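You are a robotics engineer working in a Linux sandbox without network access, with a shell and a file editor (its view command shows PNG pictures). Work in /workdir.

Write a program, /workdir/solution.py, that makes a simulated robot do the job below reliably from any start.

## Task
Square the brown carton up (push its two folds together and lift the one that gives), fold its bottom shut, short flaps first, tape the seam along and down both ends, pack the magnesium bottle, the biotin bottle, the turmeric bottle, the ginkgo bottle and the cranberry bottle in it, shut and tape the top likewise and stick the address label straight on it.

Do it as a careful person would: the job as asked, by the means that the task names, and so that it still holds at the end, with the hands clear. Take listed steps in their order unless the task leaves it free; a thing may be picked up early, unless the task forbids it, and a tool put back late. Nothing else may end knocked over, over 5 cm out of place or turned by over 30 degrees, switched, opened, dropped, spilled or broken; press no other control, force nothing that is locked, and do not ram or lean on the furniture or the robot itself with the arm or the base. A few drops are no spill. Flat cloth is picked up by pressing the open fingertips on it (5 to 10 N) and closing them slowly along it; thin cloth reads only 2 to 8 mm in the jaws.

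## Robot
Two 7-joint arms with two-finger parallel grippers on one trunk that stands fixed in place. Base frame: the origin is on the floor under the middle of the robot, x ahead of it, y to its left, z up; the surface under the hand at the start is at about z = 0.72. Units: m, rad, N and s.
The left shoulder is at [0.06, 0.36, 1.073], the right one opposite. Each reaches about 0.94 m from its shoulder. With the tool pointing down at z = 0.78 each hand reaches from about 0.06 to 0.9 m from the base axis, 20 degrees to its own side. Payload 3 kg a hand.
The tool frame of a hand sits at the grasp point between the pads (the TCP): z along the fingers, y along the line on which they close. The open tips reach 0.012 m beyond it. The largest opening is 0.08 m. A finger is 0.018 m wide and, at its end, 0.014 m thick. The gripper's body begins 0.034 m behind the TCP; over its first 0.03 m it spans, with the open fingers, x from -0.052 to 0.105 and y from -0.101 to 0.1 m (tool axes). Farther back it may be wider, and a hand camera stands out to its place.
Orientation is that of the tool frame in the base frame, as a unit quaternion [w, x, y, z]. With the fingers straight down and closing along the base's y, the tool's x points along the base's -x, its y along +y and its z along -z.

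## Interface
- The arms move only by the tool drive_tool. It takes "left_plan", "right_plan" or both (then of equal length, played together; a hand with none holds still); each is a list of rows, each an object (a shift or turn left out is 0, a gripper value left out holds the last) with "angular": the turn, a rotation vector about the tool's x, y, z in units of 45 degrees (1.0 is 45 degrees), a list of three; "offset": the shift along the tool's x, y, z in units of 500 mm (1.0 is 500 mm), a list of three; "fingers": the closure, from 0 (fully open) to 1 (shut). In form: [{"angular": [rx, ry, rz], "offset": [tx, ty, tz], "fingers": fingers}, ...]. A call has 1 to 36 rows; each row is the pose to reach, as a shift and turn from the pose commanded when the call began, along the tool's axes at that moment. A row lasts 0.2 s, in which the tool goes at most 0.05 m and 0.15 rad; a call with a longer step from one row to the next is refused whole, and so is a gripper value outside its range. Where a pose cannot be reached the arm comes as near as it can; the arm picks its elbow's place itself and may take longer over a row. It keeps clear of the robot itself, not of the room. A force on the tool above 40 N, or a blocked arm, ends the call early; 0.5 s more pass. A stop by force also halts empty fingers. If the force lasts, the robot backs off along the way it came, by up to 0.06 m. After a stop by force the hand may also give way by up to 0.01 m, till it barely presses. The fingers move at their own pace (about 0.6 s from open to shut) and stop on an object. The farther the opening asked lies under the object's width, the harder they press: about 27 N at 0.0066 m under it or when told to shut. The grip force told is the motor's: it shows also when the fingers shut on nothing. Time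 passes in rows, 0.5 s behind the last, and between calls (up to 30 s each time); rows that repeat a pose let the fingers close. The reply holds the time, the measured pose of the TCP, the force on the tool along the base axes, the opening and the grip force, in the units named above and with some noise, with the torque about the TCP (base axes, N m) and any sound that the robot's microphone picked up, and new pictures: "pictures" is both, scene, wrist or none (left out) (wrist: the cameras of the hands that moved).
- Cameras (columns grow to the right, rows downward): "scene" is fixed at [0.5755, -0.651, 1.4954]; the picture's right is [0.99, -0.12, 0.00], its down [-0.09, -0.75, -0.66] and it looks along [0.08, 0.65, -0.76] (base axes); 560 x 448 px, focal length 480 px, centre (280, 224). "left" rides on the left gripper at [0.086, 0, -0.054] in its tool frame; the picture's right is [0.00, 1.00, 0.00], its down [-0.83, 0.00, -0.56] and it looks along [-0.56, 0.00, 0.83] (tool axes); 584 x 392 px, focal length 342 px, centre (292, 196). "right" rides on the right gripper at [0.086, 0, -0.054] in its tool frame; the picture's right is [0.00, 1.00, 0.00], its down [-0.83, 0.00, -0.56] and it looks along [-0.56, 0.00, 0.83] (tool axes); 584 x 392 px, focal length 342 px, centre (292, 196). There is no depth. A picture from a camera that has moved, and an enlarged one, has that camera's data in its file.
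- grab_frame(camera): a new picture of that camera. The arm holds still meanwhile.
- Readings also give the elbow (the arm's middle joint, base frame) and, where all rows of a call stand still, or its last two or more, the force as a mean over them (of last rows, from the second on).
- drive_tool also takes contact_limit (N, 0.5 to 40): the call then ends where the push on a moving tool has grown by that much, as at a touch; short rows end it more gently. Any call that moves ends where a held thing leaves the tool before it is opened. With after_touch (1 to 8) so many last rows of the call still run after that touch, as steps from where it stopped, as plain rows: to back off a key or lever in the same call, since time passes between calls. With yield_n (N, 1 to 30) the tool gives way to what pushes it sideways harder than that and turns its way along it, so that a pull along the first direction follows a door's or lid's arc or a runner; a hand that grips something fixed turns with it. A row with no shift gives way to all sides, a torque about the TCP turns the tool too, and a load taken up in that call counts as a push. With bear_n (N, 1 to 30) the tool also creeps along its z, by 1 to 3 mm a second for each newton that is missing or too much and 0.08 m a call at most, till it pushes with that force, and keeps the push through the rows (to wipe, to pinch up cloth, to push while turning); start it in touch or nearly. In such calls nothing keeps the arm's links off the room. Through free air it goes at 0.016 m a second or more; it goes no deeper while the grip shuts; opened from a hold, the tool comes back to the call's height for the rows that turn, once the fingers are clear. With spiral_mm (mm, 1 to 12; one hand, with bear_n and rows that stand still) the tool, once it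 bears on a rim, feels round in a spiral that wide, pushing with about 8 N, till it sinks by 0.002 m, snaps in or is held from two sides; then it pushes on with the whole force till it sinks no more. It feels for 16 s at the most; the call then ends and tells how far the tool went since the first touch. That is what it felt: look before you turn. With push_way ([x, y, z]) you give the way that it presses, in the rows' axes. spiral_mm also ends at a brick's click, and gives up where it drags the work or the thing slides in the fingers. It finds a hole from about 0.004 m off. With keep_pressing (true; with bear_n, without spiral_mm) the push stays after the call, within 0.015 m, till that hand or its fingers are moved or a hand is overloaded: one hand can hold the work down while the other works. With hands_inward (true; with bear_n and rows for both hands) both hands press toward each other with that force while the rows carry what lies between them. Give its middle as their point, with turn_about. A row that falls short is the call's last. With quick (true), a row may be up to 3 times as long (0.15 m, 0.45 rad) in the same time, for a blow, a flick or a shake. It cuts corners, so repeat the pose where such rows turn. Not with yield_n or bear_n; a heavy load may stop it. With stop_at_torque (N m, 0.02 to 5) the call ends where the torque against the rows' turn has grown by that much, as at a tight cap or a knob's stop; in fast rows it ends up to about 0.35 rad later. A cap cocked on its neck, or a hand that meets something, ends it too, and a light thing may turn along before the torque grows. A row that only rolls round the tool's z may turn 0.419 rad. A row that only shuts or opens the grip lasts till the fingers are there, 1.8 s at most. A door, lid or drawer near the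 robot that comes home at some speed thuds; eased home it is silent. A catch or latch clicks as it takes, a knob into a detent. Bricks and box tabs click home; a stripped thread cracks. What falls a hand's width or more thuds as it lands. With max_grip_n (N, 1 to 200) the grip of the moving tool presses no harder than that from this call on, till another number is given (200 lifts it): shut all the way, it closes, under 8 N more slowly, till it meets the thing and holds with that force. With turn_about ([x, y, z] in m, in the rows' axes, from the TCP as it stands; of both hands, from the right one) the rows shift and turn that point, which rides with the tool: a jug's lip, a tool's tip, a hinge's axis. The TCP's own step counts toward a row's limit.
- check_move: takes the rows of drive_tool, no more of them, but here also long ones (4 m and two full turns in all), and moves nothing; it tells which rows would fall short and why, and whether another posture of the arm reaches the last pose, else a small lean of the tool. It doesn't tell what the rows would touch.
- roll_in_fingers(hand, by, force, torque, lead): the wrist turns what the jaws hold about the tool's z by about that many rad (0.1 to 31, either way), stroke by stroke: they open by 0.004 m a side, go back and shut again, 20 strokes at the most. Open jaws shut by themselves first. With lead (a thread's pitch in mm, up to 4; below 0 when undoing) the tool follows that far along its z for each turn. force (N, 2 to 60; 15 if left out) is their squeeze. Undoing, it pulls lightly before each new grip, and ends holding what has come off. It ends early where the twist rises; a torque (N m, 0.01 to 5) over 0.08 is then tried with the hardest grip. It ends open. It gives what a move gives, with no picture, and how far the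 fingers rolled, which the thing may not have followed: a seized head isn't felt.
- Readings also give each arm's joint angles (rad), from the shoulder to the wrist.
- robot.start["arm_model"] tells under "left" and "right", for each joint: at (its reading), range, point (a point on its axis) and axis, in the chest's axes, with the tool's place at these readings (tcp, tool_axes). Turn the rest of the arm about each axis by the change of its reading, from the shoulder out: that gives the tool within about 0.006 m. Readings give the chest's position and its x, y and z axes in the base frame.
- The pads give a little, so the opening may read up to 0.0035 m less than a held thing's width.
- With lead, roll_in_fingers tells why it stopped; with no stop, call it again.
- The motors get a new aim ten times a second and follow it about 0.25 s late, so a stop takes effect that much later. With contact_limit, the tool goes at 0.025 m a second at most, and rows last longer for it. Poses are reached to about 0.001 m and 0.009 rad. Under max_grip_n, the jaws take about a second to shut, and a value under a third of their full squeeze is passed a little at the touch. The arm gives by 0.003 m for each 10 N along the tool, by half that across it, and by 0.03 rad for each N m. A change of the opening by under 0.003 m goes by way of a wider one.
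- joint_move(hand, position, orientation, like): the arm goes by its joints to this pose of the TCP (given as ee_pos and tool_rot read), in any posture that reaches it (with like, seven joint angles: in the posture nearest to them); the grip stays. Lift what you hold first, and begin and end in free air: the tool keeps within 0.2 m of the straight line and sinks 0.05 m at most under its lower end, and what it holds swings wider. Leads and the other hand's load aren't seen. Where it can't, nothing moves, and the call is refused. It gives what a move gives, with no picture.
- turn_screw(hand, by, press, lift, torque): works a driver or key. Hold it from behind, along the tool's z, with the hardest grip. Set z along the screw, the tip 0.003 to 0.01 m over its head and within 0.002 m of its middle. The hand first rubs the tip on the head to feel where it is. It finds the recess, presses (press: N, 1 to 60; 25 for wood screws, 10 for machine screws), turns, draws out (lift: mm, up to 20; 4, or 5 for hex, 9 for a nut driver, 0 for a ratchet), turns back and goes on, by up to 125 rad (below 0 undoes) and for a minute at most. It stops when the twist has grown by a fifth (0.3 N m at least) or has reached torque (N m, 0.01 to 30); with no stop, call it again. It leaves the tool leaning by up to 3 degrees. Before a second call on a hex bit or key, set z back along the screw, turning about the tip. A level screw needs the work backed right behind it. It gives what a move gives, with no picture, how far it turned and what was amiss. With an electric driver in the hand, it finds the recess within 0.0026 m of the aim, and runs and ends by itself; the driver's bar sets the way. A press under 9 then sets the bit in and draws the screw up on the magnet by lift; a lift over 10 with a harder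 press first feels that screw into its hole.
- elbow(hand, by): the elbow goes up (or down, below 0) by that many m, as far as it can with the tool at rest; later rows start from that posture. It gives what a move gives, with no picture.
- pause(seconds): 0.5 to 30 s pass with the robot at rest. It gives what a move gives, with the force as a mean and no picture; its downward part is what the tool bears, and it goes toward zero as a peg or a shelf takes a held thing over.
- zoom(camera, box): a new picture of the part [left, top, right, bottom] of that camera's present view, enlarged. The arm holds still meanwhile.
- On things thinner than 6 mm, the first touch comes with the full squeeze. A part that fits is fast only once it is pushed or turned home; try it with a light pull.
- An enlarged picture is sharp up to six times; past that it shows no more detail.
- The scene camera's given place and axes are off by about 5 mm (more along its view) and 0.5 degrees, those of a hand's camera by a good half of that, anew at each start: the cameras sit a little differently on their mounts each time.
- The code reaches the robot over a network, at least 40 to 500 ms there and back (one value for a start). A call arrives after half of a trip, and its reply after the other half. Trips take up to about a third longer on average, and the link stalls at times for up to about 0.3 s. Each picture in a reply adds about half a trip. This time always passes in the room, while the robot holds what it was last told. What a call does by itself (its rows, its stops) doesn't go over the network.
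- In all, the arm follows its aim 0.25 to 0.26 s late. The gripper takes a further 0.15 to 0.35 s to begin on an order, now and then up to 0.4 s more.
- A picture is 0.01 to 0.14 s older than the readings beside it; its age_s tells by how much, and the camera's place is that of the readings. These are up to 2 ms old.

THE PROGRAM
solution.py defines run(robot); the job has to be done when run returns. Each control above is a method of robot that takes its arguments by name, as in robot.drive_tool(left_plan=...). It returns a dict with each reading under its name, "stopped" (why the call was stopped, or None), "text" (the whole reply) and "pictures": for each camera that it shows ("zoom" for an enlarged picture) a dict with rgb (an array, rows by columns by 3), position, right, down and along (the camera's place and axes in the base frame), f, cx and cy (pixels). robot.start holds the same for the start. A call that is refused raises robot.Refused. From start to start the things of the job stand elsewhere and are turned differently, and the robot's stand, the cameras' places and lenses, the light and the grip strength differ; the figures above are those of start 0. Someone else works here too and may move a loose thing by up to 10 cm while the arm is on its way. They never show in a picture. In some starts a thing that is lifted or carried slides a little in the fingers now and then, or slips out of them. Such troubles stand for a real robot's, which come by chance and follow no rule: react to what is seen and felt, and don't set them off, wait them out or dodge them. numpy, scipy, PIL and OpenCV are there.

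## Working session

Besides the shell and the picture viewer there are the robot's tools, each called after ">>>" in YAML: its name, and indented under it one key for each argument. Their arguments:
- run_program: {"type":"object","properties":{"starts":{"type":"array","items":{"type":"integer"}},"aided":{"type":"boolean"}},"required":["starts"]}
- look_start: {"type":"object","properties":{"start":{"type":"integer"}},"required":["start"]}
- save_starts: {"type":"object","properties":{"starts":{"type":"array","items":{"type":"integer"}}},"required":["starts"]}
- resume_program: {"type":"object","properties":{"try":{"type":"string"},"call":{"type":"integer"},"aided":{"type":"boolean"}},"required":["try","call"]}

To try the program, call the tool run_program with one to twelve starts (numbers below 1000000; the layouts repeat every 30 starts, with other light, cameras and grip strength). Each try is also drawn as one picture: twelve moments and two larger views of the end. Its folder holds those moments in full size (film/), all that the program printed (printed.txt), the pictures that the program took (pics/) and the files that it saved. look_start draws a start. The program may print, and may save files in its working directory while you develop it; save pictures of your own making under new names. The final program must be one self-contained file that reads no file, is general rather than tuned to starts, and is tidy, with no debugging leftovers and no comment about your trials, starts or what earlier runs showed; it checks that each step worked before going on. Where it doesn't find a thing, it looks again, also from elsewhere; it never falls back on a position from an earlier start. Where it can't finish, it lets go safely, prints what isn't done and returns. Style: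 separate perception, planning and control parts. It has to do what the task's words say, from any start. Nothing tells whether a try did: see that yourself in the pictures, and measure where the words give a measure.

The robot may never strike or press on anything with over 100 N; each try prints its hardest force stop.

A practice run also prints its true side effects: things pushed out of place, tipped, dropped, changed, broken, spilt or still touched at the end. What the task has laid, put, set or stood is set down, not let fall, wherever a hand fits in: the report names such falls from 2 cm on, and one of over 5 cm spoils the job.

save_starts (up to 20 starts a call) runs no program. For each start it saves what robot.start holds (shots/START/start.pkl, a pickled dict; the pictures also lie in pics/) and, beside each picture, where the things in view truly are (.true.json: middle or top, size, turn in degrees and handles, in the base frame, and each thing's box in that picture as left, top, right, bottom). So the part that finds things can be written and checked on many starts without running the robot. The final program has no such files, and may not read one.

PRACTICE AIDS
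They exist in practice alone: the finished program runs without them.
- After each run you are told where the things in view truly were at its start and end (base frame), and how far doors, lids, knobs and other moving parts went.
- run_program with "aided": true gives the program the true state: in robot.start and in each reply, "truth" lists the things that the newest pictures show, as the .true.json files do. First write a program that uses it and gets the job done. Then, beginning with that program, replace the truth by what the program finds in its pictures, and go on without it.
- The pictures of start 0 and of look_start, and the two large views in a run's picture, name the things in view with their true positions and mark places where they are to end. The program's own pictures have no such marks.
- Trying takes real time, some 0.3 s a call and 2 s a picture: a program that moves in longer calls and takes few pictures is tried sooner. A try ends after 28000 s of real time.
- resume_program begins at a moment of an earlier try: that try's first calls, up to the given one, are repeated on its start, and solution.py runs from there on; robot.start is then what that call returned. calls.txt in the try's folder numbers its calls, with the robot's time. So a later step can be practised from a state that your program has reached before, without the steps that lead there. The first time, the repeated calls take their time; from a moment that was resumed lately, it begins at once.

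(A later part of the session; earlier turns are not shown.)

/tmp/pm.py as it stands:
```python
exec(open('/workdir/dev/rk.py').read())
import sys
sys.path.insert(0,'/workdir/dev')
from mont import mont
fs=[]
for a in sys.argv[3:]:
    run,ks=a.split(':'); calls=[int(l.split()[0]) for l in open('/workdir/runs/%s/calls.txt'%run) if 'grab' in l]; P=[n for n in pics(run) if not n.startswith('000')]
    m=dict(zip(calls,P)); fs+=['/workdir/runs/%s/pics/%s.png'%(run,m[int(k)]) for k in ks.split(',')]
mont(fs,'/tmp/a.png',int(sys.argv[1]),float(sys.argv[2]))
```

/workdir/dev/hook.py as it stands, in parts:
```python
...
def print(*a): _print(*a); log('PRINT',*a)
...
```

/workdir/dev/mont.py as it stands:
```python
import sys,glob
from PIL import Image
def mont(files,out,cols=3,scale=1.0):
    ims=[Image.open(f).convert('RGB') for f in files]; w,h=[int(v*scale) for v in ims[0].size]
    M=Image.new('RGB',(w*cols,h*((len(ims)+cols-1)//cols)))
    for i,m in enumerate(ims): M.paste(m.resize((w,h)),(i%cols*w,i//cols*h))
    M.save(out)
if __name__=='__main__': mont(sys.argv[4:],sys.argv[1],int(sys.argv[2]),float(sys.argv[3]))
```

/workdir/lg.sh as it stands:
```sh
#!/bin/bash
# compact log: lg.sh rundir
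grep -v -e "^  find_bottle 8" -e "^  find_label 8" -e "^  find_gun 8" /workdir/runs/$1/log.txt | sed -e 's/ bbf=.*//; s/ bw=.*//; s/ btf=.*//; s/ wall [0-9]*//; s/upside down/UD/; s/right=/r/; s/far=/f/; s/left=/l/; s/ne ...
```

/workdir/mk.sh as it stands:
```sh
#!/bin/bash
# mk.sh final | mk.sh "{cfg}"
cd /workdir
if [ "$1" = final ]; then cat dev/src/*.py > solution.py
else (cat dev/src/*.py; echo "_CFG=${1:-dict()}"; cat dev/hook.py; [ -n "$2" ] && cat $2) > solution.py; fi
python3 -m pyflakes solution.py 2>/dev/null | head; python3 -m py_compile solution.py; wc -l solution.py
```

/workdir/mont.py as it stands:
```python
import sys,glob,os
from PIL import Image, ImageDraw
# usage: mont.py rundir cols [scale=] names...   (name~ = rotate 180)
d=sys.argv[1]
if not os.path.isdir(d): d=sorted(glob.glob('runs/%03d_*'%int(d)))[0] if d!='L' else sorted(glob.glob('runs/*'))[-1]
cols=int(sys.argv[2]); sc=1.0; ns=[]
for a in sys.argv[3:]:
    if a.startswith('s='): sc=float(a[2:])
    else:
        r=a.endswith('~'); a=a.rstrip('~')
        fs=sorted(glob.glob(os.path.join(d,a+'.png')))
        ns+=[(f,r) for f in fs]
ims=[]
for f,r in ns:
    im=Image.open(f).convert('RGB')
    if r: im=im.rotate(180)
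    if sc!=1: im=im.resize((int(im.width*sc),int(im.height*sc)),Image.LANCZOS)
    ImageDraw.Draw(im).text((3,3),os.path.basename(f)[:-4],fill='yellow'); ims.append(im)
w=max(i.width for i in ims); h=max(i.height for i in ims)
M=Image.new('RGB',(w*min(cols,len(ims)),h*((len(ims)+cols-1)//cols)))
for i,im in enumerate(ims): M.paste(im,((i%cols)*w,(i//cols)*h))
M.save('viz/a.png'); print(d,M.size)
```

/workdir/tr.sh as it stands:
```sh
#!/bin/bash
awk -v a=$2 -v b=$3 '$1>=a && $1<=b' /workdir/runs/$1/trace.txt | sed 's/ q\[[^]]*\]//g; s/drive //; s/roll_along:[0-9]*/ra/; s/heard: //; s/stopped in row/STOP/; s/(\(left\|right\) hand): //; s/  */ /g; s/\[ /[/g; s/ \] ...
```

```bash
cd /workdir; ./lg.sh 086_start155 | head -40; ./tr.sh 086_start155 443 456
```

```text
  see 438 upright x=0.589 y=-0.139 yaw=10 c93 r-84 f-0 l-66 n2 sup 0.92 err [-1. -1.  0.] -0
STEP drag call 438 t=714
  see 455 upright x=0.623 y=-0.125 yaw=0 c93 r-85 f0 l-86 n3 sup 0.87 err [-0. -0.  0.] -1
STEP pack call 455 t=743
  find_bottle 459 biotin stance=upright x=0.618 y=0.128 yaw=0 floor=1 err [-3. -1.]
  find_bottle 465 biotin stance=upright x=0.622 y=0.127 yaw=0 floor=1 err [ 1. -2.]
  find_bottle 469 biotin stance=upright x=0.622 y=0.127 yaw=0 floor=1 err [ 1. -2.]
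  find_bottle 473 biotin stance=upright x=0.619 y=0.129 yaw=0 floor=1 err [-2. -0.]
  see 478 upright x=0.622 y=-0.124 yaw=0 c93 r-87 f0 l-86 n-11 sup 0.95 err [-1.  0.  0.] -1
  find_bottle 486 ginkgo stance=upright x=0.757 y=0.233 yaw=0 floor=1 err [ 1. -1.]
  see 491 upright x=0.614 y=-0.125 yaw=-0 c93 r-86 f-1 l-85 n-5 sup 0.97 err [-1. -1.  0.] -0 fbf=90 ftf=-86 rw=87
  find_bottle 497 cranberry stance=upright x=0.795 y=0.076 yaw=0 floor=1 err [ 2. -1.]
  see 502 upright x=0.615 y=-0.125 yaw=-0 c93 r-86 f-1 l-85 n-5 sup 0.95 err [-1. -0.  0.] -0
  see 511 upright x=0.618 y=-0.122 yaw=0 c92 r-85 f-1 l-85 n-4 sup 0.92 err [-1. -1.  0.] 0
STEP shut_top call 511 t=839
STOPPED by dev
END t=839 calls 511
443 726 drag:2075 L [0.579 -0.066 0.854] F[-0.4 -0.9 0.8] g0.0596 R [0.602 -0.21 0.853] F[0.4 -0.1 0.] g0.0595
444 727 drag:2077 L [0.578 -0.066 0.842] F[0.8 0.1 0.6] g0.0596 | STOP 4 the force on the tool changed by as m
445 728 drag:2077 R [0.602 -0.211 0.844] F[0.6 -0.2 1.] g0.0595 | STOP 4 the force on the tool changed by as m
446 730 drag:2080 L [0.578 -0.067 0.842] F[-0.6 -0.3 5.3] g0.0597 R [0.602 -0.209 0.842] F[-0.1 1.1 4.8] g0.05
447 732 drag:2082 L [0.624 -0.055 0.84] F[-2.9 -3.4 6.] g0.0600 R [0.625 -0.196 0.841] F[0.9 2.3 5.3] g0.0595 
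448 734 drag:2083 L [0.625 0.029 0.976] F[1.2 0.5 -0.5] g0.0596 R [0.625 -0.278 0.979] F[0. -0.8 -0.5] g0.0595
449 735 part_hands:1599 L [0.625 0.028 1.075] F[0.5 0.6 -0.5] g0.0596 R [0.626 -0.277 1.079] F[0.4 0.3 0.] g0.
450 738 joint come:1590 L [0.47 0.031 1.105] F[-0.4 0. 0.] g0.0596 | 
451 739 come:1591 L [0.469 0.03 1.105] F[0. 0.3 0.] g0.0797 | 
452 742 joint come:1590 R [0.469 -0.281 1.105] F[0.7 -0.7 0.] g0.0595 | 
453 743 come:1591 R [0.469 -0.281 1.105] F[0.6 -0.3 0.8] g0.0798 | 
456 745 come:1591 R [0.483 -0.418 1.129] F[-0.2 -0.2 0.7] g0.0798 | 
```

```bash
cd /workdir; ls runs/083_start121 runs/083_start121/film runs/076_start70/film; cat /tmp/ends.py; grep -n "def find_gun" -A32 dev/src/15_perception.py; grep -l "left the\|slipped\|no longer" runs/0[5-8]*/printed.txt | while read f; do echo $f; grep -h "again\|Giving" $f | cut -c1-170 | head -3; done
```

```text
runs/076_start70/film:
00_0s.png
01_17s.png
02_42s.png
03_57s.png
04_82s.png
05_107s.png
06_128s.png
07_165s.png
08_201s.png
09_245s.png
10_304s.png
11_349s.png

runs/083_start121:
calls.txt
film
film.png
pics
printed.txt
solution.py

runs/083_start121/film:
00_0s.png
01_24s.png
02_41s.png
03_64s.png
04_90s.png
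05_117s.png
06_144s.png
07_187s.png
08_233s.png
09_291s.png
10_345s.png
11_411s.png
import sys,glob,os
sys.path.insert(0,'/workdir/dev')
from mont import mont
from PIL import Image
fs=[]
for d in sorted(glob.glob('/workdir/runs/'+sys.argv[1])):
    im=Image.open(d+'/film.png').crop((662,600,1258,1000)); f='/tmp/end_%s.png'%d.split('_')[-1]; im.save(f); fs.append(f); print(d.split('/')[-1],end=' ')
mont(fs,'/tmp/a.png',3,1.0)
257:def find_gun(views):
258-    hub, handle = (ground_map(views, "red", TABLE + z) for z in (GUN_HUB_TOP, 0.04))
259-    yaws = np.arange(-180, 180, 5)
260-    layers = [(hub, np.vstack([ring(0.012, GUN_ROLL, 4), ring(0.03, GUN_ROLL)]), 0.5), (hub, ring(0.046, GUN_ROLL), -0.3),
261-              (handle, patch((-0.15, -0.035), (-0.018, -0.018)), 0.5)]
262-    place, score = best_place(scan(layers, yaws), yaws)
263-    gun, support = fit(gun_shape, place, PLACE, views, "red")
264-    return gun if score > 0.55 and support > 0.5 else None
265-
266-
267:def find_gun_pivot(view, hand):
268-    """How the held tape gun is pivoted between the pads, from how wide its handle looks right under that hand's camera."""
269-    rows, middle = np.arange(10, 110, 10), int(view.centre[0])
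270-    lines = cv2.blur(view.rgb, (1, 9))[rows]
271-    redness = (lines[..., 0] - lines[..., 1]) / (lines.sum(2) + 20)
272-    inner = np.median(redness[:, middle - 25:middle + 25], axis=1, keepdims=True)
273-    on_handle = redness > 0.45 * inner
274-    widths = np.argmin(on_handle[:, middle:], axis=1) + np.argmin(on_handle[:, middle - 1::-1], axis=1)
275-    if np.median(inner) < 0.1 or np.median(widths) < 50:
276-        return None
277-    rays = np.column_stack([0 * rows, rows - view.centre[1], np.full(len(rows), view.focal)])
278-    back, _, depth = hand.local(view.told.point(rays * np.ptp(GUN_HANDLE[:, 1]) / np.maximum(widths, 1)[:, None])).T
279-    return np.degrees(np.median(np.arctan2(GUN_GRIP.p[2] - GUN_HANDLE[:, 2].max() - depth, back)))
280-
281-
282-def find_label(views, z, yaws, near=None):
283-    """The label lying at this height: anywhere, or within a hand's length of a place."""
284-    white, grey = ground_map(views, "white", z), ground_map(views, "grey", z)
285-    half_x, half_y = LABEL_LENGTH / 2, LABEL_WIDTH / 2
286-
287-    def border(grow):
288-        xs, ys = (-half_x - grow, half_x + grow), (-half_y - grow, half_y + grow)
289-        return np.vstack([patch(xs, (y, y)) for y in ys] + [patch((x, x), ys) for x in xs])
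290-
291-    layers = [(white, border(-0.004), 0.7), (grey, border(-0.02), 0.3), (white, border(0.005), -0.8)]
292-    allowed = np.hypot(MAP_X[:, None] - near["x"], MAP_Y - near["y"]) < 0.11 if near else 1
293-    place, score = best_place(scan(layers, yaws) * allowed, yaws)
294-    label, support = fit(label_shape, {**place, "z": z}, PLACE, views, "white", (6, 4, 3, 3))
295-    return label if score > 0.5 and support > 0.5 else None
296-
297-
298-def clarity(shape, views, shifts):
299-    """For each shift of the shape, how clear the edges are on which its outline then lies."""
runs/066_start1/printed.txt
Trying again: stopped in row 8 (right hand): the held thing left the tool; the commanded pose is now the measured one
Giving up: the step 'seal' does not succeed
runs/067_start0/printed.txt
Trying again: the fingers did not catch the magnesium bottle
Trying again: stopped in row 6 (left hand): the held thing left the tool; the commanded pose is now the measured one
Giving up: the cranberry bottle is nowhere to be seen
runs/067_start4/printed.txt
Trying again: stopped in row 3 (left hand): the held thing left the tool; the commanded pose is now the measured one
Trying again: stopped in row 13 (left hand): the held thing left the tool; the commanded pose is now the measured one
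Trying again: the fingers did not catch the ginkgo bottle
runs/067_start6/printed.txt
Trying again: the fingers did not catch the ginkgo bottle
Trying again: stopped in row 7 (right hand): the held thing left the tool; the commanded pose is now the measured one
Trying again: stopped in row 24 (left hand): the force on the tool passed its limit at 40 N (the readings are from after the stop); the commanded pose is now the measured
runs/076_start70/printed.txt
Trying again: stopped in row 36 (right hand): the held thing left the tool; the commanded pose is now the measured one
Trying again: the right hand does not reach its goal
Giving up: the left hand does not reach its goal
runs/079_start92/printed.txt
Trying again: stopped in row 28 (right hand): the held thing left the tool; the commanded pose is now the measured one
Trying again: it found no way there; nothing moved
Trying again: it found no way there; nothing moved
runs/082_start120/printed.txt
Trying again: stopped in row 2 (right hand): the held thing left the tool; the commanded pose is now the measured one
runs/082_start122/printed.txt
Trying again: stopped in row 2 (right hand): the held thing left the tool; the commanded pose is now the measured one
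runs/083_start121/printed.txt
Trying again: stopped in row 29 (right hand): the held thing left the tool; the commanded pose is now the measured one
Giving up: the tape gun is nowhere to be seen
runs/083_start151/printed.txt
Trying again: stopped in row 7 (left hand): the held thing left the tool; the commanded pose is now the measured one
Trying again: stopped in row 9 (left hand): the held thing left the tool; the commanded pose is now the measured one
Trying again: the left hand does not reach its goal
runs/083_start155/printed.txt
Trying again: stopped in row 9 (left hand): the held thing left the tool; the commanded pose is now the measured one
Trying again: stopped in row 7 (left hand): the held thing left the tool; the commanded pose is now the measured one
Trying again: stopped in row 17 (left hand): the force on the tool passed its limit at 40 N (the readings are from after the stop); the commanded pose is now the measured
runs/083_start157/printed.txt
Trying again: stopped in row 9 (left hand): the held thing left the tool; the commanded pose is now the measured one
```

```bash
cd /workdir; grep -h -B3 -A2 "left the tool" runs/076_start70/trace.txt runs/079_start92/trace.txt runs/082_start120/trace.txt runs/082_start122/trace.txt | cut -c1-170; sed -n 185,204p runs/083_start121/calls.txt | cut -c1-160; python3 - <<'E'
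import sys,glob
sys.path.insert(0,'/workdir/dev')
from mont import mont
from PIL import Image
fs=[]
for d in ('076_start70','079_start92','083_start121'):
    im=Image.open('/workdir/runs/'+d+'/film.png'); print(im.size); im=im.crop((0,600,1258,1000)); f='/tmp/end_%s.png'%d; im.save(f); fs.append(f)
mont(fs,'/tmp/a.png',1,1.0)
E
```

```text
155 286 drive take_gun:1659 R [ 0.759 -0.433  0.753] F[-0.3 -0.4  0.1] g0.0279 q[-0.   0.9 -0.1  1.5  0.1  0.7 -0.2] | 
156 288 drive take_gun:1660 R [ 0.759 -0.433  0.754] F[ 0.5 -0.7  0. ] g0.0222 q[-0.   0.9 -0.1  1.5  0.1  0.7 -0.2] | 
158 290 drive take_gun:1665 R [ 0.76  -0.431  0.794] F[ 0.7  0.3 -4.9] g0.0217 q[-0.   0.9 -0.1  1.5  0.1  0.8 -0.2] | 
159 298 drive hang_gun:1718 R [ 0.818 -0.287  1.163] F[-0.1  0.2 -0.1] g0.0000 q[-0.3  0.9  0.2  1.   1.4  1.7  1.3] | heard: thud stopped in row 36 (right hand): the hel
160 299 drive withdraw:1459 L [ 0.614 -0.125  0.927] F[-1.1  0.6  7.1] g0.0802 q[ 1.   0.6 -0.3  1.6 -0.2  0.6  0.9] | stopped in row 1 (right hand): the held thing left 
161 301 drive back_off:1438 L [ 0.614 -0.125  1.076] F[ 0.5 -0.4  0.1] g0.0802 q[ 1.   0.5 -0.2  1.5 -0.2  0.9  0.8] | 
162 302 drive part_hands:1427 L [0.614 0.007 1.076] F[ 0.3 -0.4  0.4] g0.0802 q[ 0.9  0.2 -0.3  1.9 -0.2  0.8  0.7] | 
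--
176 344 drive take_gun:1733 R [ 0.738 -0.487  0.753] F[0.1 0.  0.5] g0.0276 q[-0.2  0.9  0.1  1.6 -0.1  0.7 -0.2] | 
177 345 drive take_gun:1734 R [ 0.738 -0.487  0.752] F[-0.6  0.8 -0.4] g0.0217 q[-0.2  0.9  0.1  1.6 -0.1  0.7 -0.2] | 
179 347 drive take_gun:1739 R [ 0.739 -0.488  0.791] F[ 1.   0.8 -4.2] g0.0217 q[-0.2  0.8  0.1  1.6 -0.1  0.7 -0.2] | 
180 354 drive hang_gun:1807 R [ 0.836 -0.131  1.035] F[-1.3  0.6 -0.6] g0.0000 q[-0.2  1.1  0.5  1.   1.2  1.4  1.2] | heard: thud stopped in row 28 (right hand): the hel
181 356 drive unload:1520 R [ 0.837 -0.131  1.035] F[-0.4 -0.2 -0.7] g0.0299 q[-0.2  1.1  0.5  0.9  1.2  1.4  1.2] | 
182 357 drive withdraw:1533 R [ 0.838 -0.19   1.036] F[ 0.1  1.  -0.2] g0.0299 q[-0.3  1.1  0.5  0.9  1.1  1.5  1.2] | 
--
416 747 drive take_gun:1789 R [ 0.764 -0.443  0.753] F[ 0.5 -0.6  0.1] g0.0278 q[-0.1  0.9 -0.   1.5  0.   0.7 -0.2] | 
417 748 drive take_gun:1790 R [ 0.763 -0.443  0.753] F[ 1.5 -0.4  0.4] g0.0222 q[-0.1  0.9 -0.   1.5  0.   0.7 -0.2] | 
419 749 drive take_gun:1795 R [ 0.764 -0.443  0.791] F[-0.3  0.6 -1.3] g0.0002 q[-0.1  0.9 -0.   1.5  0.   0.8 -0.2] | 
420 750 drive hang_gun:1865 R [ 0.762 -0.443  0.792] F[ 0.1  0.7 -0.2] g0.0002 q[-0.1  0.9 -0.   1.5  0.   0.8 -0.2] | stopped in row 2 (right hand): the held thing left 
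421 752 drive unload:1576 R [ 0.762 -0.443  0.792] F[-0.5  0.3  0.2] g0.0299 q[-0.1  0.9 -0.   1.5  0.   0.8 -0.2] | 
422 754 drive withdraw:1589 R [ 0.761 -0.444  0.853] F[0.8 0.4 0.2] g0.0299 q[-0.1  0.7 -0.   1.6  0.   0.8 -0.2] | 
--
173 358 drive take_gun:1788 R [ 0.723 -0.484  0.752] F[-0.3 -0.3 -0.4] g0.0279 q[-0.1  0.9 -0.1  1.7  0.1  0.6 -0.3] | 
174 360 drive take_gun:1789 R [ 0.74  -0.482  0.753] F[-0.8 -0.2  0.9] g0.0279 q[-0.1  0.9 -0.1  1.6  0.1  0.7 -0.3] | 
175 361 drive take_gun:1790 R [ 0.74  -0.482  0.752] F[ 0.3 -0.8  0. ] g0.0223 q[-0.1  0.9 -0.1  1.6  0.1  0.7 -0.3] | 
177 364 drive take_gun:1795 R [ 0.74  -0.48   0.792] F[ 0.  -0.6 -1.4] g0.0000 q[-0.1  0.8 -0.1  1.6  0.1  0.7 -0.3] | stopped in row 2 (right hand): the held thing left 
178 366 drive unload:1576 R [ 0.74  -0.481  0.792] F[ 0.1  0.1 -1.1] g0.0299 q[-0.1  0.8 -0.1  1.6  0.1  0.7 -0.3] | 
179 368 drive withdraw:1589 R [ 0.738 -0.483  0.853] F[0.6 0.3 0.2] g0.0299 q[-0.1  0.7 -0.1  1.6  0.1  0.8 -0.3] | 
185 371.3 s drive_tool
186 372.7 s drive_tool
187 374.3 s drive_tool
188 376.8 s drive_tool
189 380.3 s joint_move
190 382.2 s drive_tool
191 382.5 s grab_frame
192 383.0 s grab_frame
193 385.3 s drive_tool
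194 387.8 s drive_tool
195 388.1 s grab_frame
196 390.7 s drive_tool
197 391.0 s grab_frame
198 393.7 s drive_tool
199 394.0 s grab_frame
200 396.6 s drive_tool
201 397.0 s grab_frame
202 400.1 s drive_tool
203 400.4 s grab_frame
204 402.9 s drive_tool
(1280, 1000)
(1280, 1000)
(1280, 1000)
```

View /tmp/a.png

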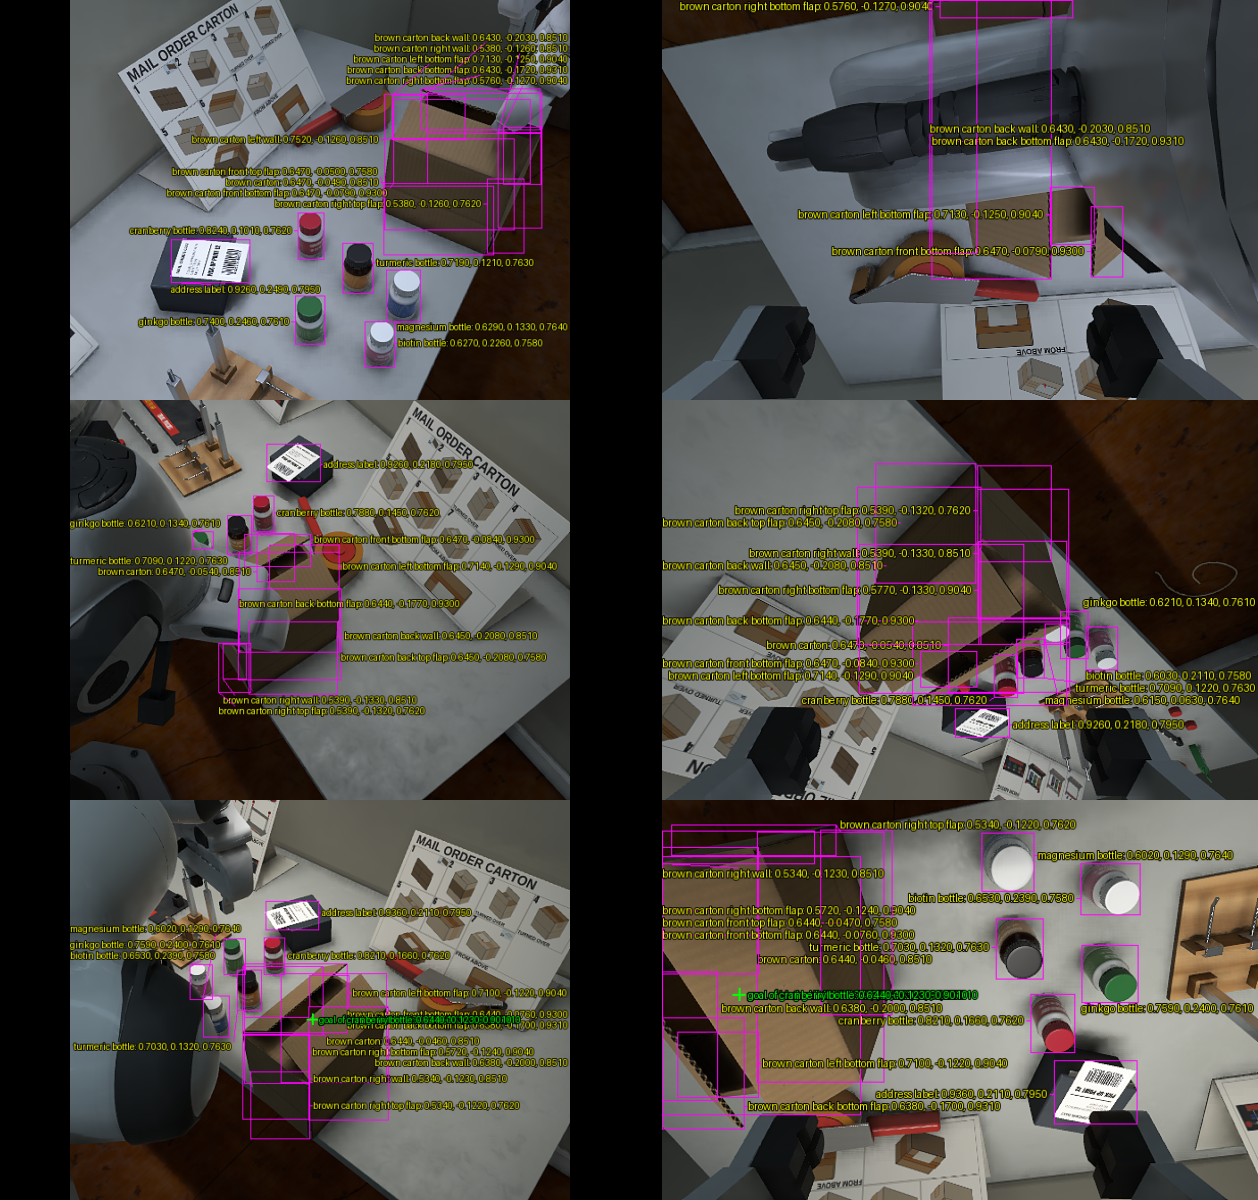

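```bash
cd /workdir; ls runs/083_start121/pics | grep png | tail -22 | tr '\n' ' '; python3 /tmp/pm.py 3 1.0 083_start121:195,197,199,201,203,205,207,209,176 2>&1 | tail -2
```

```text
127_right.png 144_left.png 145_right.png 161_left.png 162_right.png 177_left.png 178_right.png 195_left.png 196_right.png 204_right.png 208_right.png 216_right.png 229_left.png 230_right.png 234_right.png 236_right.png 238_right.png 240_right.png 242_right.png 244_right.png 247_right.png 249_right.png                                                                    ~^^^^^^^^
KeyError: 176
```

View /tmp/a.png

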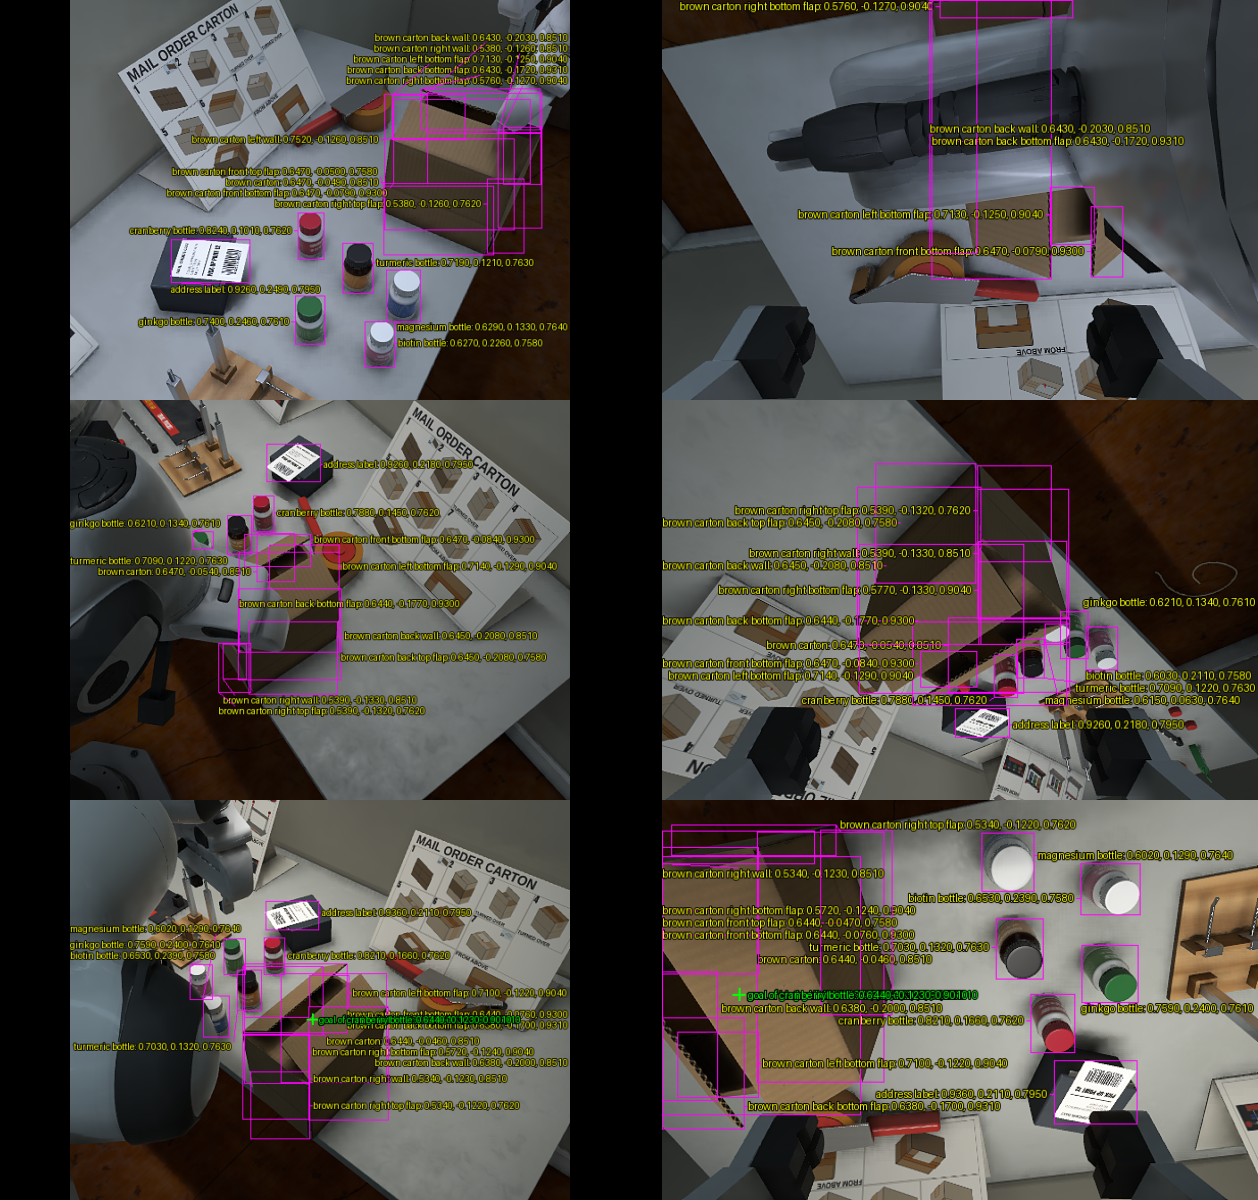

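```bash
cd /workdir; python3 - <<'E'
import sys,glob
sys.path.insert(0,'/workdir/dev')
from mont import mont
d='/workdir/runs/083_start121/pics/'
mont([d+n+'_right.png' for n in ('208','234','236','242','244','247')],'/tmp/a.png',2,1.1)
E
```

```text
(no output)
```

View /tmp/a.png

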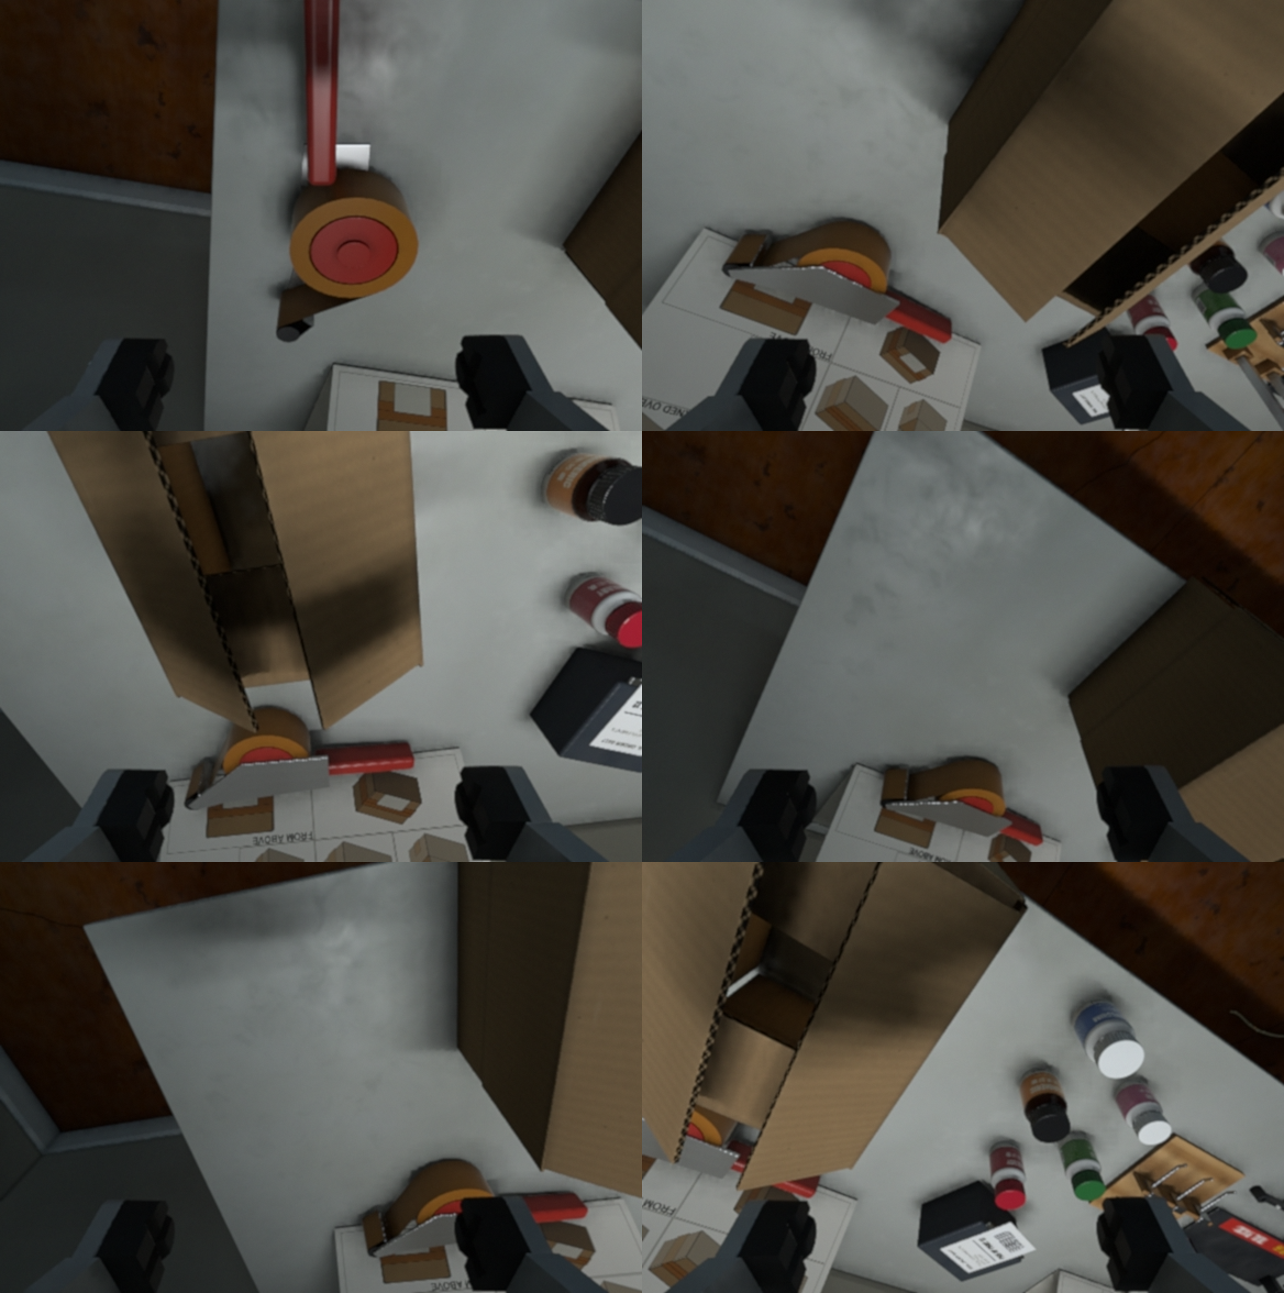

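```bash
cd /workdir; cp -r dev/src dev/src_bak9; ./mk.sh "dict(maxtries=5,maxtrouble=6,bottle=(.45,(4,9),2),stop=['shut_top'])"
```

```text
2395 solution.py
```

>>> run_program:
  starts: [0,1,2,3,4,5,6,7,8,9]
  aided: true

```text
start 0: the program ran to its end; ended at 718 s after 423 calls; force stops 0; side effects: order biotin on the floor; order biotin was dropped, not set down; picture: runs/087_start0/film.png
truly, at the start (base frame, m): brown carton middle [0.662, -0.082, 0.722], turned -72.0 degrees; magnesium bottle middle [0.618, 0.085, 0.764], turned -71.0 degrees; brown carton inside top [0.615, -0.097, 0.798], turned -72.0 degrees; biotin bottle middle [0.648, 0.242, 0.758], turned -137.0 degrees; turmeric bottle middle [0.72, 0.125, 0.763], turned -72.0 degrees; ginkgo bottle middle [0.73, 0.2, 0.761], turned -108.0 degrees; cranberry bottle middle [0.831, 0.089, 0.762], turned -123.0 degrees; address label middle [0.89, 0.228, 0.795], turned -87.0 degrees; brown carton back bottom flap middle [0.619, -0.253, 0.731], turned to 0.0 degrees (shut 90.0, open 0.0); display hook middle [0.721, 0.363, 0.755], turned -90.0 degrees; brown carton right bottom flap middle [0.632, -0.281, 0.724], turned to -0.0 degrees (shut 90.0, open 0.0); display hook middle [0.721, 0.415, 0.755], turned -90.0 degrees; stand post middle [0.815, 0.375, 0.809], turned -90.0 degrees; display hook middle [0.721, 0.467, 0.755], turned -90.0 degrees; brown carton front bottom flap middle [0.573, -0.111, 0.722], turned to 0.0 degrees (shut 90.0, open 0.0); brown carton back wall middle [0.709, -0.224, 0.731], turned to 178.0 degrees (shut 90.0, open 0.0)
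truly, at the end (base frame, m): brown carton middle [0.641, -0.154, 0.777], turned 0.0 degrees; magnesium bottle middle [0.644, -0.235, 0.768], turned -70.0 degrees; biotin bottle middle [0.076, 0.792, 0.021], turned -55.0 degrees; turmeric bottle middle [0.72, 0.125, 0.763], turned -72.0 degrees; ginkgo bottle middle [0.73, 0.2, 0.761], turned -108.0 degrees; cranberry bottle middle [0.647, 0.161, 0.762], turned -122.0 degrees; address label middle [0.89, 0.228, 0.795], turned -87.0 degrees; stand post middle [0.815, 0.375, 0.809], turned -90.0 degrees; stand post middle [0.815, 0.455, 0.809], turned -90.0 degrees; display hook middle [0.721, 0.415, 0.755], turned -90.0 degrees; display hook middle [0.721, 0.363, 0.755], turned -90.0 degrees; display hook middle [0.721, 0.467, 0.755], turned -90.0 degrees; parts holder middle [0.755, 0.415, 0.742], turned -90.0 degrees; brown carton back top flap middle [0.648, -0.346, 0.835], turned to -86.4 degrees (shut 90.0, open 0.0); brown carton left top flap middle [0.537, -0.232, 0.867], turned to 0.1 degrees (shut 90.0, open 0.0); brown carton back wall middle [0.648, -0.308, 0.777], turned to 92.4 degrees (shut 90.0, open 0.0)
truly, parts that move: brown carton back bottom flap turns from 90 (shut) to 0 (open) degrees: 0 at the start, -1.5 to 90.3 on the way, 90 at the end; brown carton right bottom flap turns from 90 (shut) to 0 (open) degrees: -0 at the start, -0 to 92.3 on the way, 89.8 at the end; brown carton front bottom flap turns from 90 (shut) to 0 (open) degrees: 0 at the start, -1.5 to 90.3 on the way, 90 at the end; brown carton back wall turns from 90 (shut) to 0 (open) degrees: 178 at the start, 45 to 178 on the way, 92.4 at the end; brown carton left bottom flap turns from 90 (shut) to 0 (open) degrees: 0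 at the start, 0 to 91.5 on the way, 89.7 at the end; brown carton left wall turns from 90 (shut) to 0 (open) degrees: 2 at the start, 2 to 88.1 on the way, 87.6 at the end; brown carton right wall turns from 90 (shut) to 0 (open) degrees: 2 at the start, 2 to 135 on the way, 87.6 at the end; brown carton left top flap turns from 90 (shut) to 0 (open) degrees: 0 at the start, 0 to 0.1 on the way, 0.1 at the end
Trying again: injected
Giving up: the biotin bottle is nowhere to be seen
Not done: packing the biotin bottle; packing the turmeric bottle; packing the ginkgo bottle; packing the cranberry bottle; shutting and taping the top; sticking the label on

start 1: the program ran to its end; ended at 1028 s after 627 calls; force stops 0; side effects: none; picture: runs/087_start1/film.png
truly, at the start (base frame, m): brown carton middle [0.7, -0.036, 0.722], turned -96.0 degrees; magnesium bottle middle [0.602, 0.129, 0.764], turned -65.0 degrees; brown carton inside top [0.651, -0.031, 0.798], turned -96.0 degrees; biotin bottle middle [0.653, 0.239, 0.758], turned -87.0 degrees; turmeric bottle middle [0.703, 0.132, 0.763], turned -60.0 degrees; ginkgo bottle middle [0.759, 0.24, 0.761], turned -113.0 degrees; cranberry bottle middle [0.821, 0.166, 0.762], turned -101.0 degrees; address label middle [0.936, 0.211, 0.795], turned -115.0 degrees; brown carton back bottom flap middle [0.591, -0.176, 0.731], turned to 0.0 degrees (shut 90.0, open 0.0); brown carton right bottom flap middle [0.592, -0.206, 0.724], turned to -0.0 degrees (shut 90.0, open 0.0); brown carton back wall middle [0.685, -0.185, 0.731], turned to 178.0 degrees (shut 90.0, open 0.0); brown carton right wall middle [0.682, -0.216, 0.724], turned to 2.0 degrees (shut 90.0, open 0.0); brown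 carton back top flap middle [0.778, -0.195, 0.731], turned to 0.0 degrees (shut 90.0, open 0.0); brown carton right top flap middle [0.771, -0.225, 0.724], turned to -0.0 degrees (shut 90.0, open 0.0); red tape gun middle [0.726, -0.408, 0.749], turned 11.0 degrees; brown carton front bottom flap middle [0.607, -0.026, 0.722], turned to 0.0 degrees (shut 90.0, open 0.0)
truly, at the end (base frame, m): brown carton middle [0.625, -0.05, 0.777], turned -1.0 degrees; magnesium bottle middle [0.623, -0.127, 0.767], turned -63.0 degrees; biotin bottle middle [0.577, -0.097, 0.765], turned -143.0 degrees; turmeric bottle middle [0.576, -0.163, 0.77], turned -63.0 degrees; ginkgo bottle middle [0.673, -0.159, 0.768], turned -115.0 degrees; cranberry bottle middle [0.675, -0.101, 0.769], turned -103.0 degrees; address label middle [0.936, 0.211, 0.795], turned -115.0 degrees; brown carton left top flap middle [0.52, -0.125, 0.867], turned to 0.1 degrees (shut 90.0, open 0.0); brown carton front top flap middle [0.626, -0.012, 0.835], turned to -87.1 degrees (shut 90.0, open 0.0); brown carton back top flap middle [0.627, -0.242, 0.835], turned to -87.3 degrees (shut 90.0, open 0.0); brown carton left wall middle [0.52, -0.125, 0.777], turned to 87.6 degrees (shut 90.0, open 0.0); brown carton back wall middle [0.628, -0.204, 0.777], turned to 92.4 degrees (shut 90.0, open 0.0); brown carton right top flap middle [0.733, -0.13, 0.867], turned to 0.1 degrees (shut 90.0, open 0.0); brown carton front bottom flap middle [0.625, -0.089, 0.722], turned to 90.0 degrees (shut 90.0, open 0.0); brown carton back bottom flap middle [0.629, -0.166, 0.722], turned to 90.0 degrees (shut 90.0, open 0.0); brown carton right wall middle [0.734, -0.13, 0.777], turned to 87.6 degrees (shut 90.0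, open 0.0)
truly, parts that move: brown carton back bottom flap turns from 90 (shut) to 0 (open) degrees: 0 at the start, -1.5 to 90.3 on the way, 90 at the end; brown carton right bottom flap turns from 90 (shut) to 0 (open) degrees: -0 at the start, -0 to 91.8 on the way, 89.7 at the end; brown carton back wall turns from 90 (shut) to 0 (open) degrees: 178 at the start, 45 to 178 on the way, 92.4 at the end; brown carton right wall turns from 90 (shut) to 0 (open) degrees: 2 at the start, 2 to 135 on the way, 87.6 at the end; brown carton back top flap turns from 90 (shut) to 0 (open) degrees: 0 at the start, -164.7 to 2.4 on the way, -87.3 at the end; brown carton right top flap turns from 90 (shut) to 0 (open) degrees: -0 at the start, -0 to 0.1 on the way, 0.1 at the end; brown carton front bottom flap turns from 90 (shut) to 0 (open) degrees: 0 at the start, -1.5 to 90.3 on the way, 90 at the end; brown carton left bottom flap turns from 90 (shut) to 0 (open) degrees: 0 at the start, 0 to 91.9 on the way, 89.7 at the end
Trying again: stopped in row 2 (right hand): the held thing left the tool; the commanded pose is now the measured one
Trying again: injected
Trying again: injected
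Trying again: the fingers did not catch the biotin bottle
Trying again: there is no room to take the biotin bottle

start 2: the program ran to its end; ended at 772 s after 471 calls; force stops 0; side effects: order turmeric was dropped, not set down; picture: runs/087_start2/film.png
truly, at the start (base frame, m): brown carton middle [0.678, -0.104, 0.722], turned -78.0 degrees; magnesium bottle middle [0.615, 0.063, 0.764], turned -92.0 degrees; brown carton inside top [0.63, -0.114, 0.798], turned -78.0 degrees; biotin bottle middle [0.603, 0.211, 0.758], turned -71.0 degrees; turmeric bottle middle [0.709, 0.122, 0.763], turned -57.0 degrees; ginkgo bottle middle [0.621, 0.134, 0.761], turned -86.0 degrees; cranberry bottle middle [0.788, 0.145, 0.762], turned -99.0 degrees; address label middle [0.926, 0.218, 0.795], turned -77.0 degrees; brown carton back bottom flap middle [0.617, -0.269, 0.731], turned to 0.0 degrees (shut 90.0, open 0.0); brown carton right bottom flap middle [0.627, -0.298, 0.724], turned to -0.0 degrees (shut 90.0, open 0.0); brown carton front bottom flap middle [0.587, -0.123, 0.722], turned to 0.0 degrees (shut 90.0, open 0.0); brown carton left bottom flap middle [0.584, -0.093, 0.728], turned to 0.0 degrees (shut 90.0, open 0.0); brown carton back wall middle [0.709, -0.25, 0.731], turned to 178.0 degrees (shut 90.0, open 0.0); brown carton right wall middle [0.715, -0.28, 0.724], turned to 2.0 degrees (shut 90.0, open 0.0); brown carton left wall middle [0.672, -0.074, 0.728], turned to 2.0 degrees (shut 90.0, open 0.0); display hook middle [0.721, 0.363, 0.755], turned -90.0 degrees
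truly, at the end (base frame, m): brown carton middle [0.641, -0.153, 0.777], turned 0.0 degrees; magnesium bottle middle [0.643, -0.234, 0.767], turned -89.0 degrees; brown carton inside top [0.641, -0.23, 0.728], turned 0.0 degrees; biotin bottle middle [0.595, -0.259, 0.765], turned -76.0 degrees; turmeric bottle middle [0.677, 0.025, 0.744], turned -4.0 degrees; ginkgo bottle middle [0.621, 0.134, 0.761], turned -86.0 degrees; cranberry bottle middle [0.788, 0.145, 0.762], turned -99.0 degrees; address label middle [0.926, 0.218, 0.795], turned -77.0 degrees; brown carton left top flap middle [0.537, -0.231, 0.867], turned to 0.0 degrees (shut 90.0, open 0.0); brown carton front top flap middle [0.64, -0.115, 0.835], turned to -87.1 degrees (shut 90.0, open 0.0); brown carton back top flap middle [0.648, -0.345, 0.835], turned to -87.3 degrees (shut 90.0, open 0.0); brown carton left wall middle [0.537, -0.231, 0.777], turned to 87.6 degrees (shut 90.0, open 0.0); brown carton back wall middle [0.647, -0.307, 0.777], turned to 92.4 degrees (shut 90.0, open 0.0); brown carton right top flap middle [0.751, -0.229, 0.867], turned to -0.0 degrees (shut 90.0, open 0.0); brown carton left bottom flap middle [0.575, -0.229, 0.725], turned to 89.7 degrees (shut 90.0, open 0.0); brown carton front bottom flap middle [0.641, -0.192, 0.722], turned to 90.0 degrees (shut 90.0, open 0.0)
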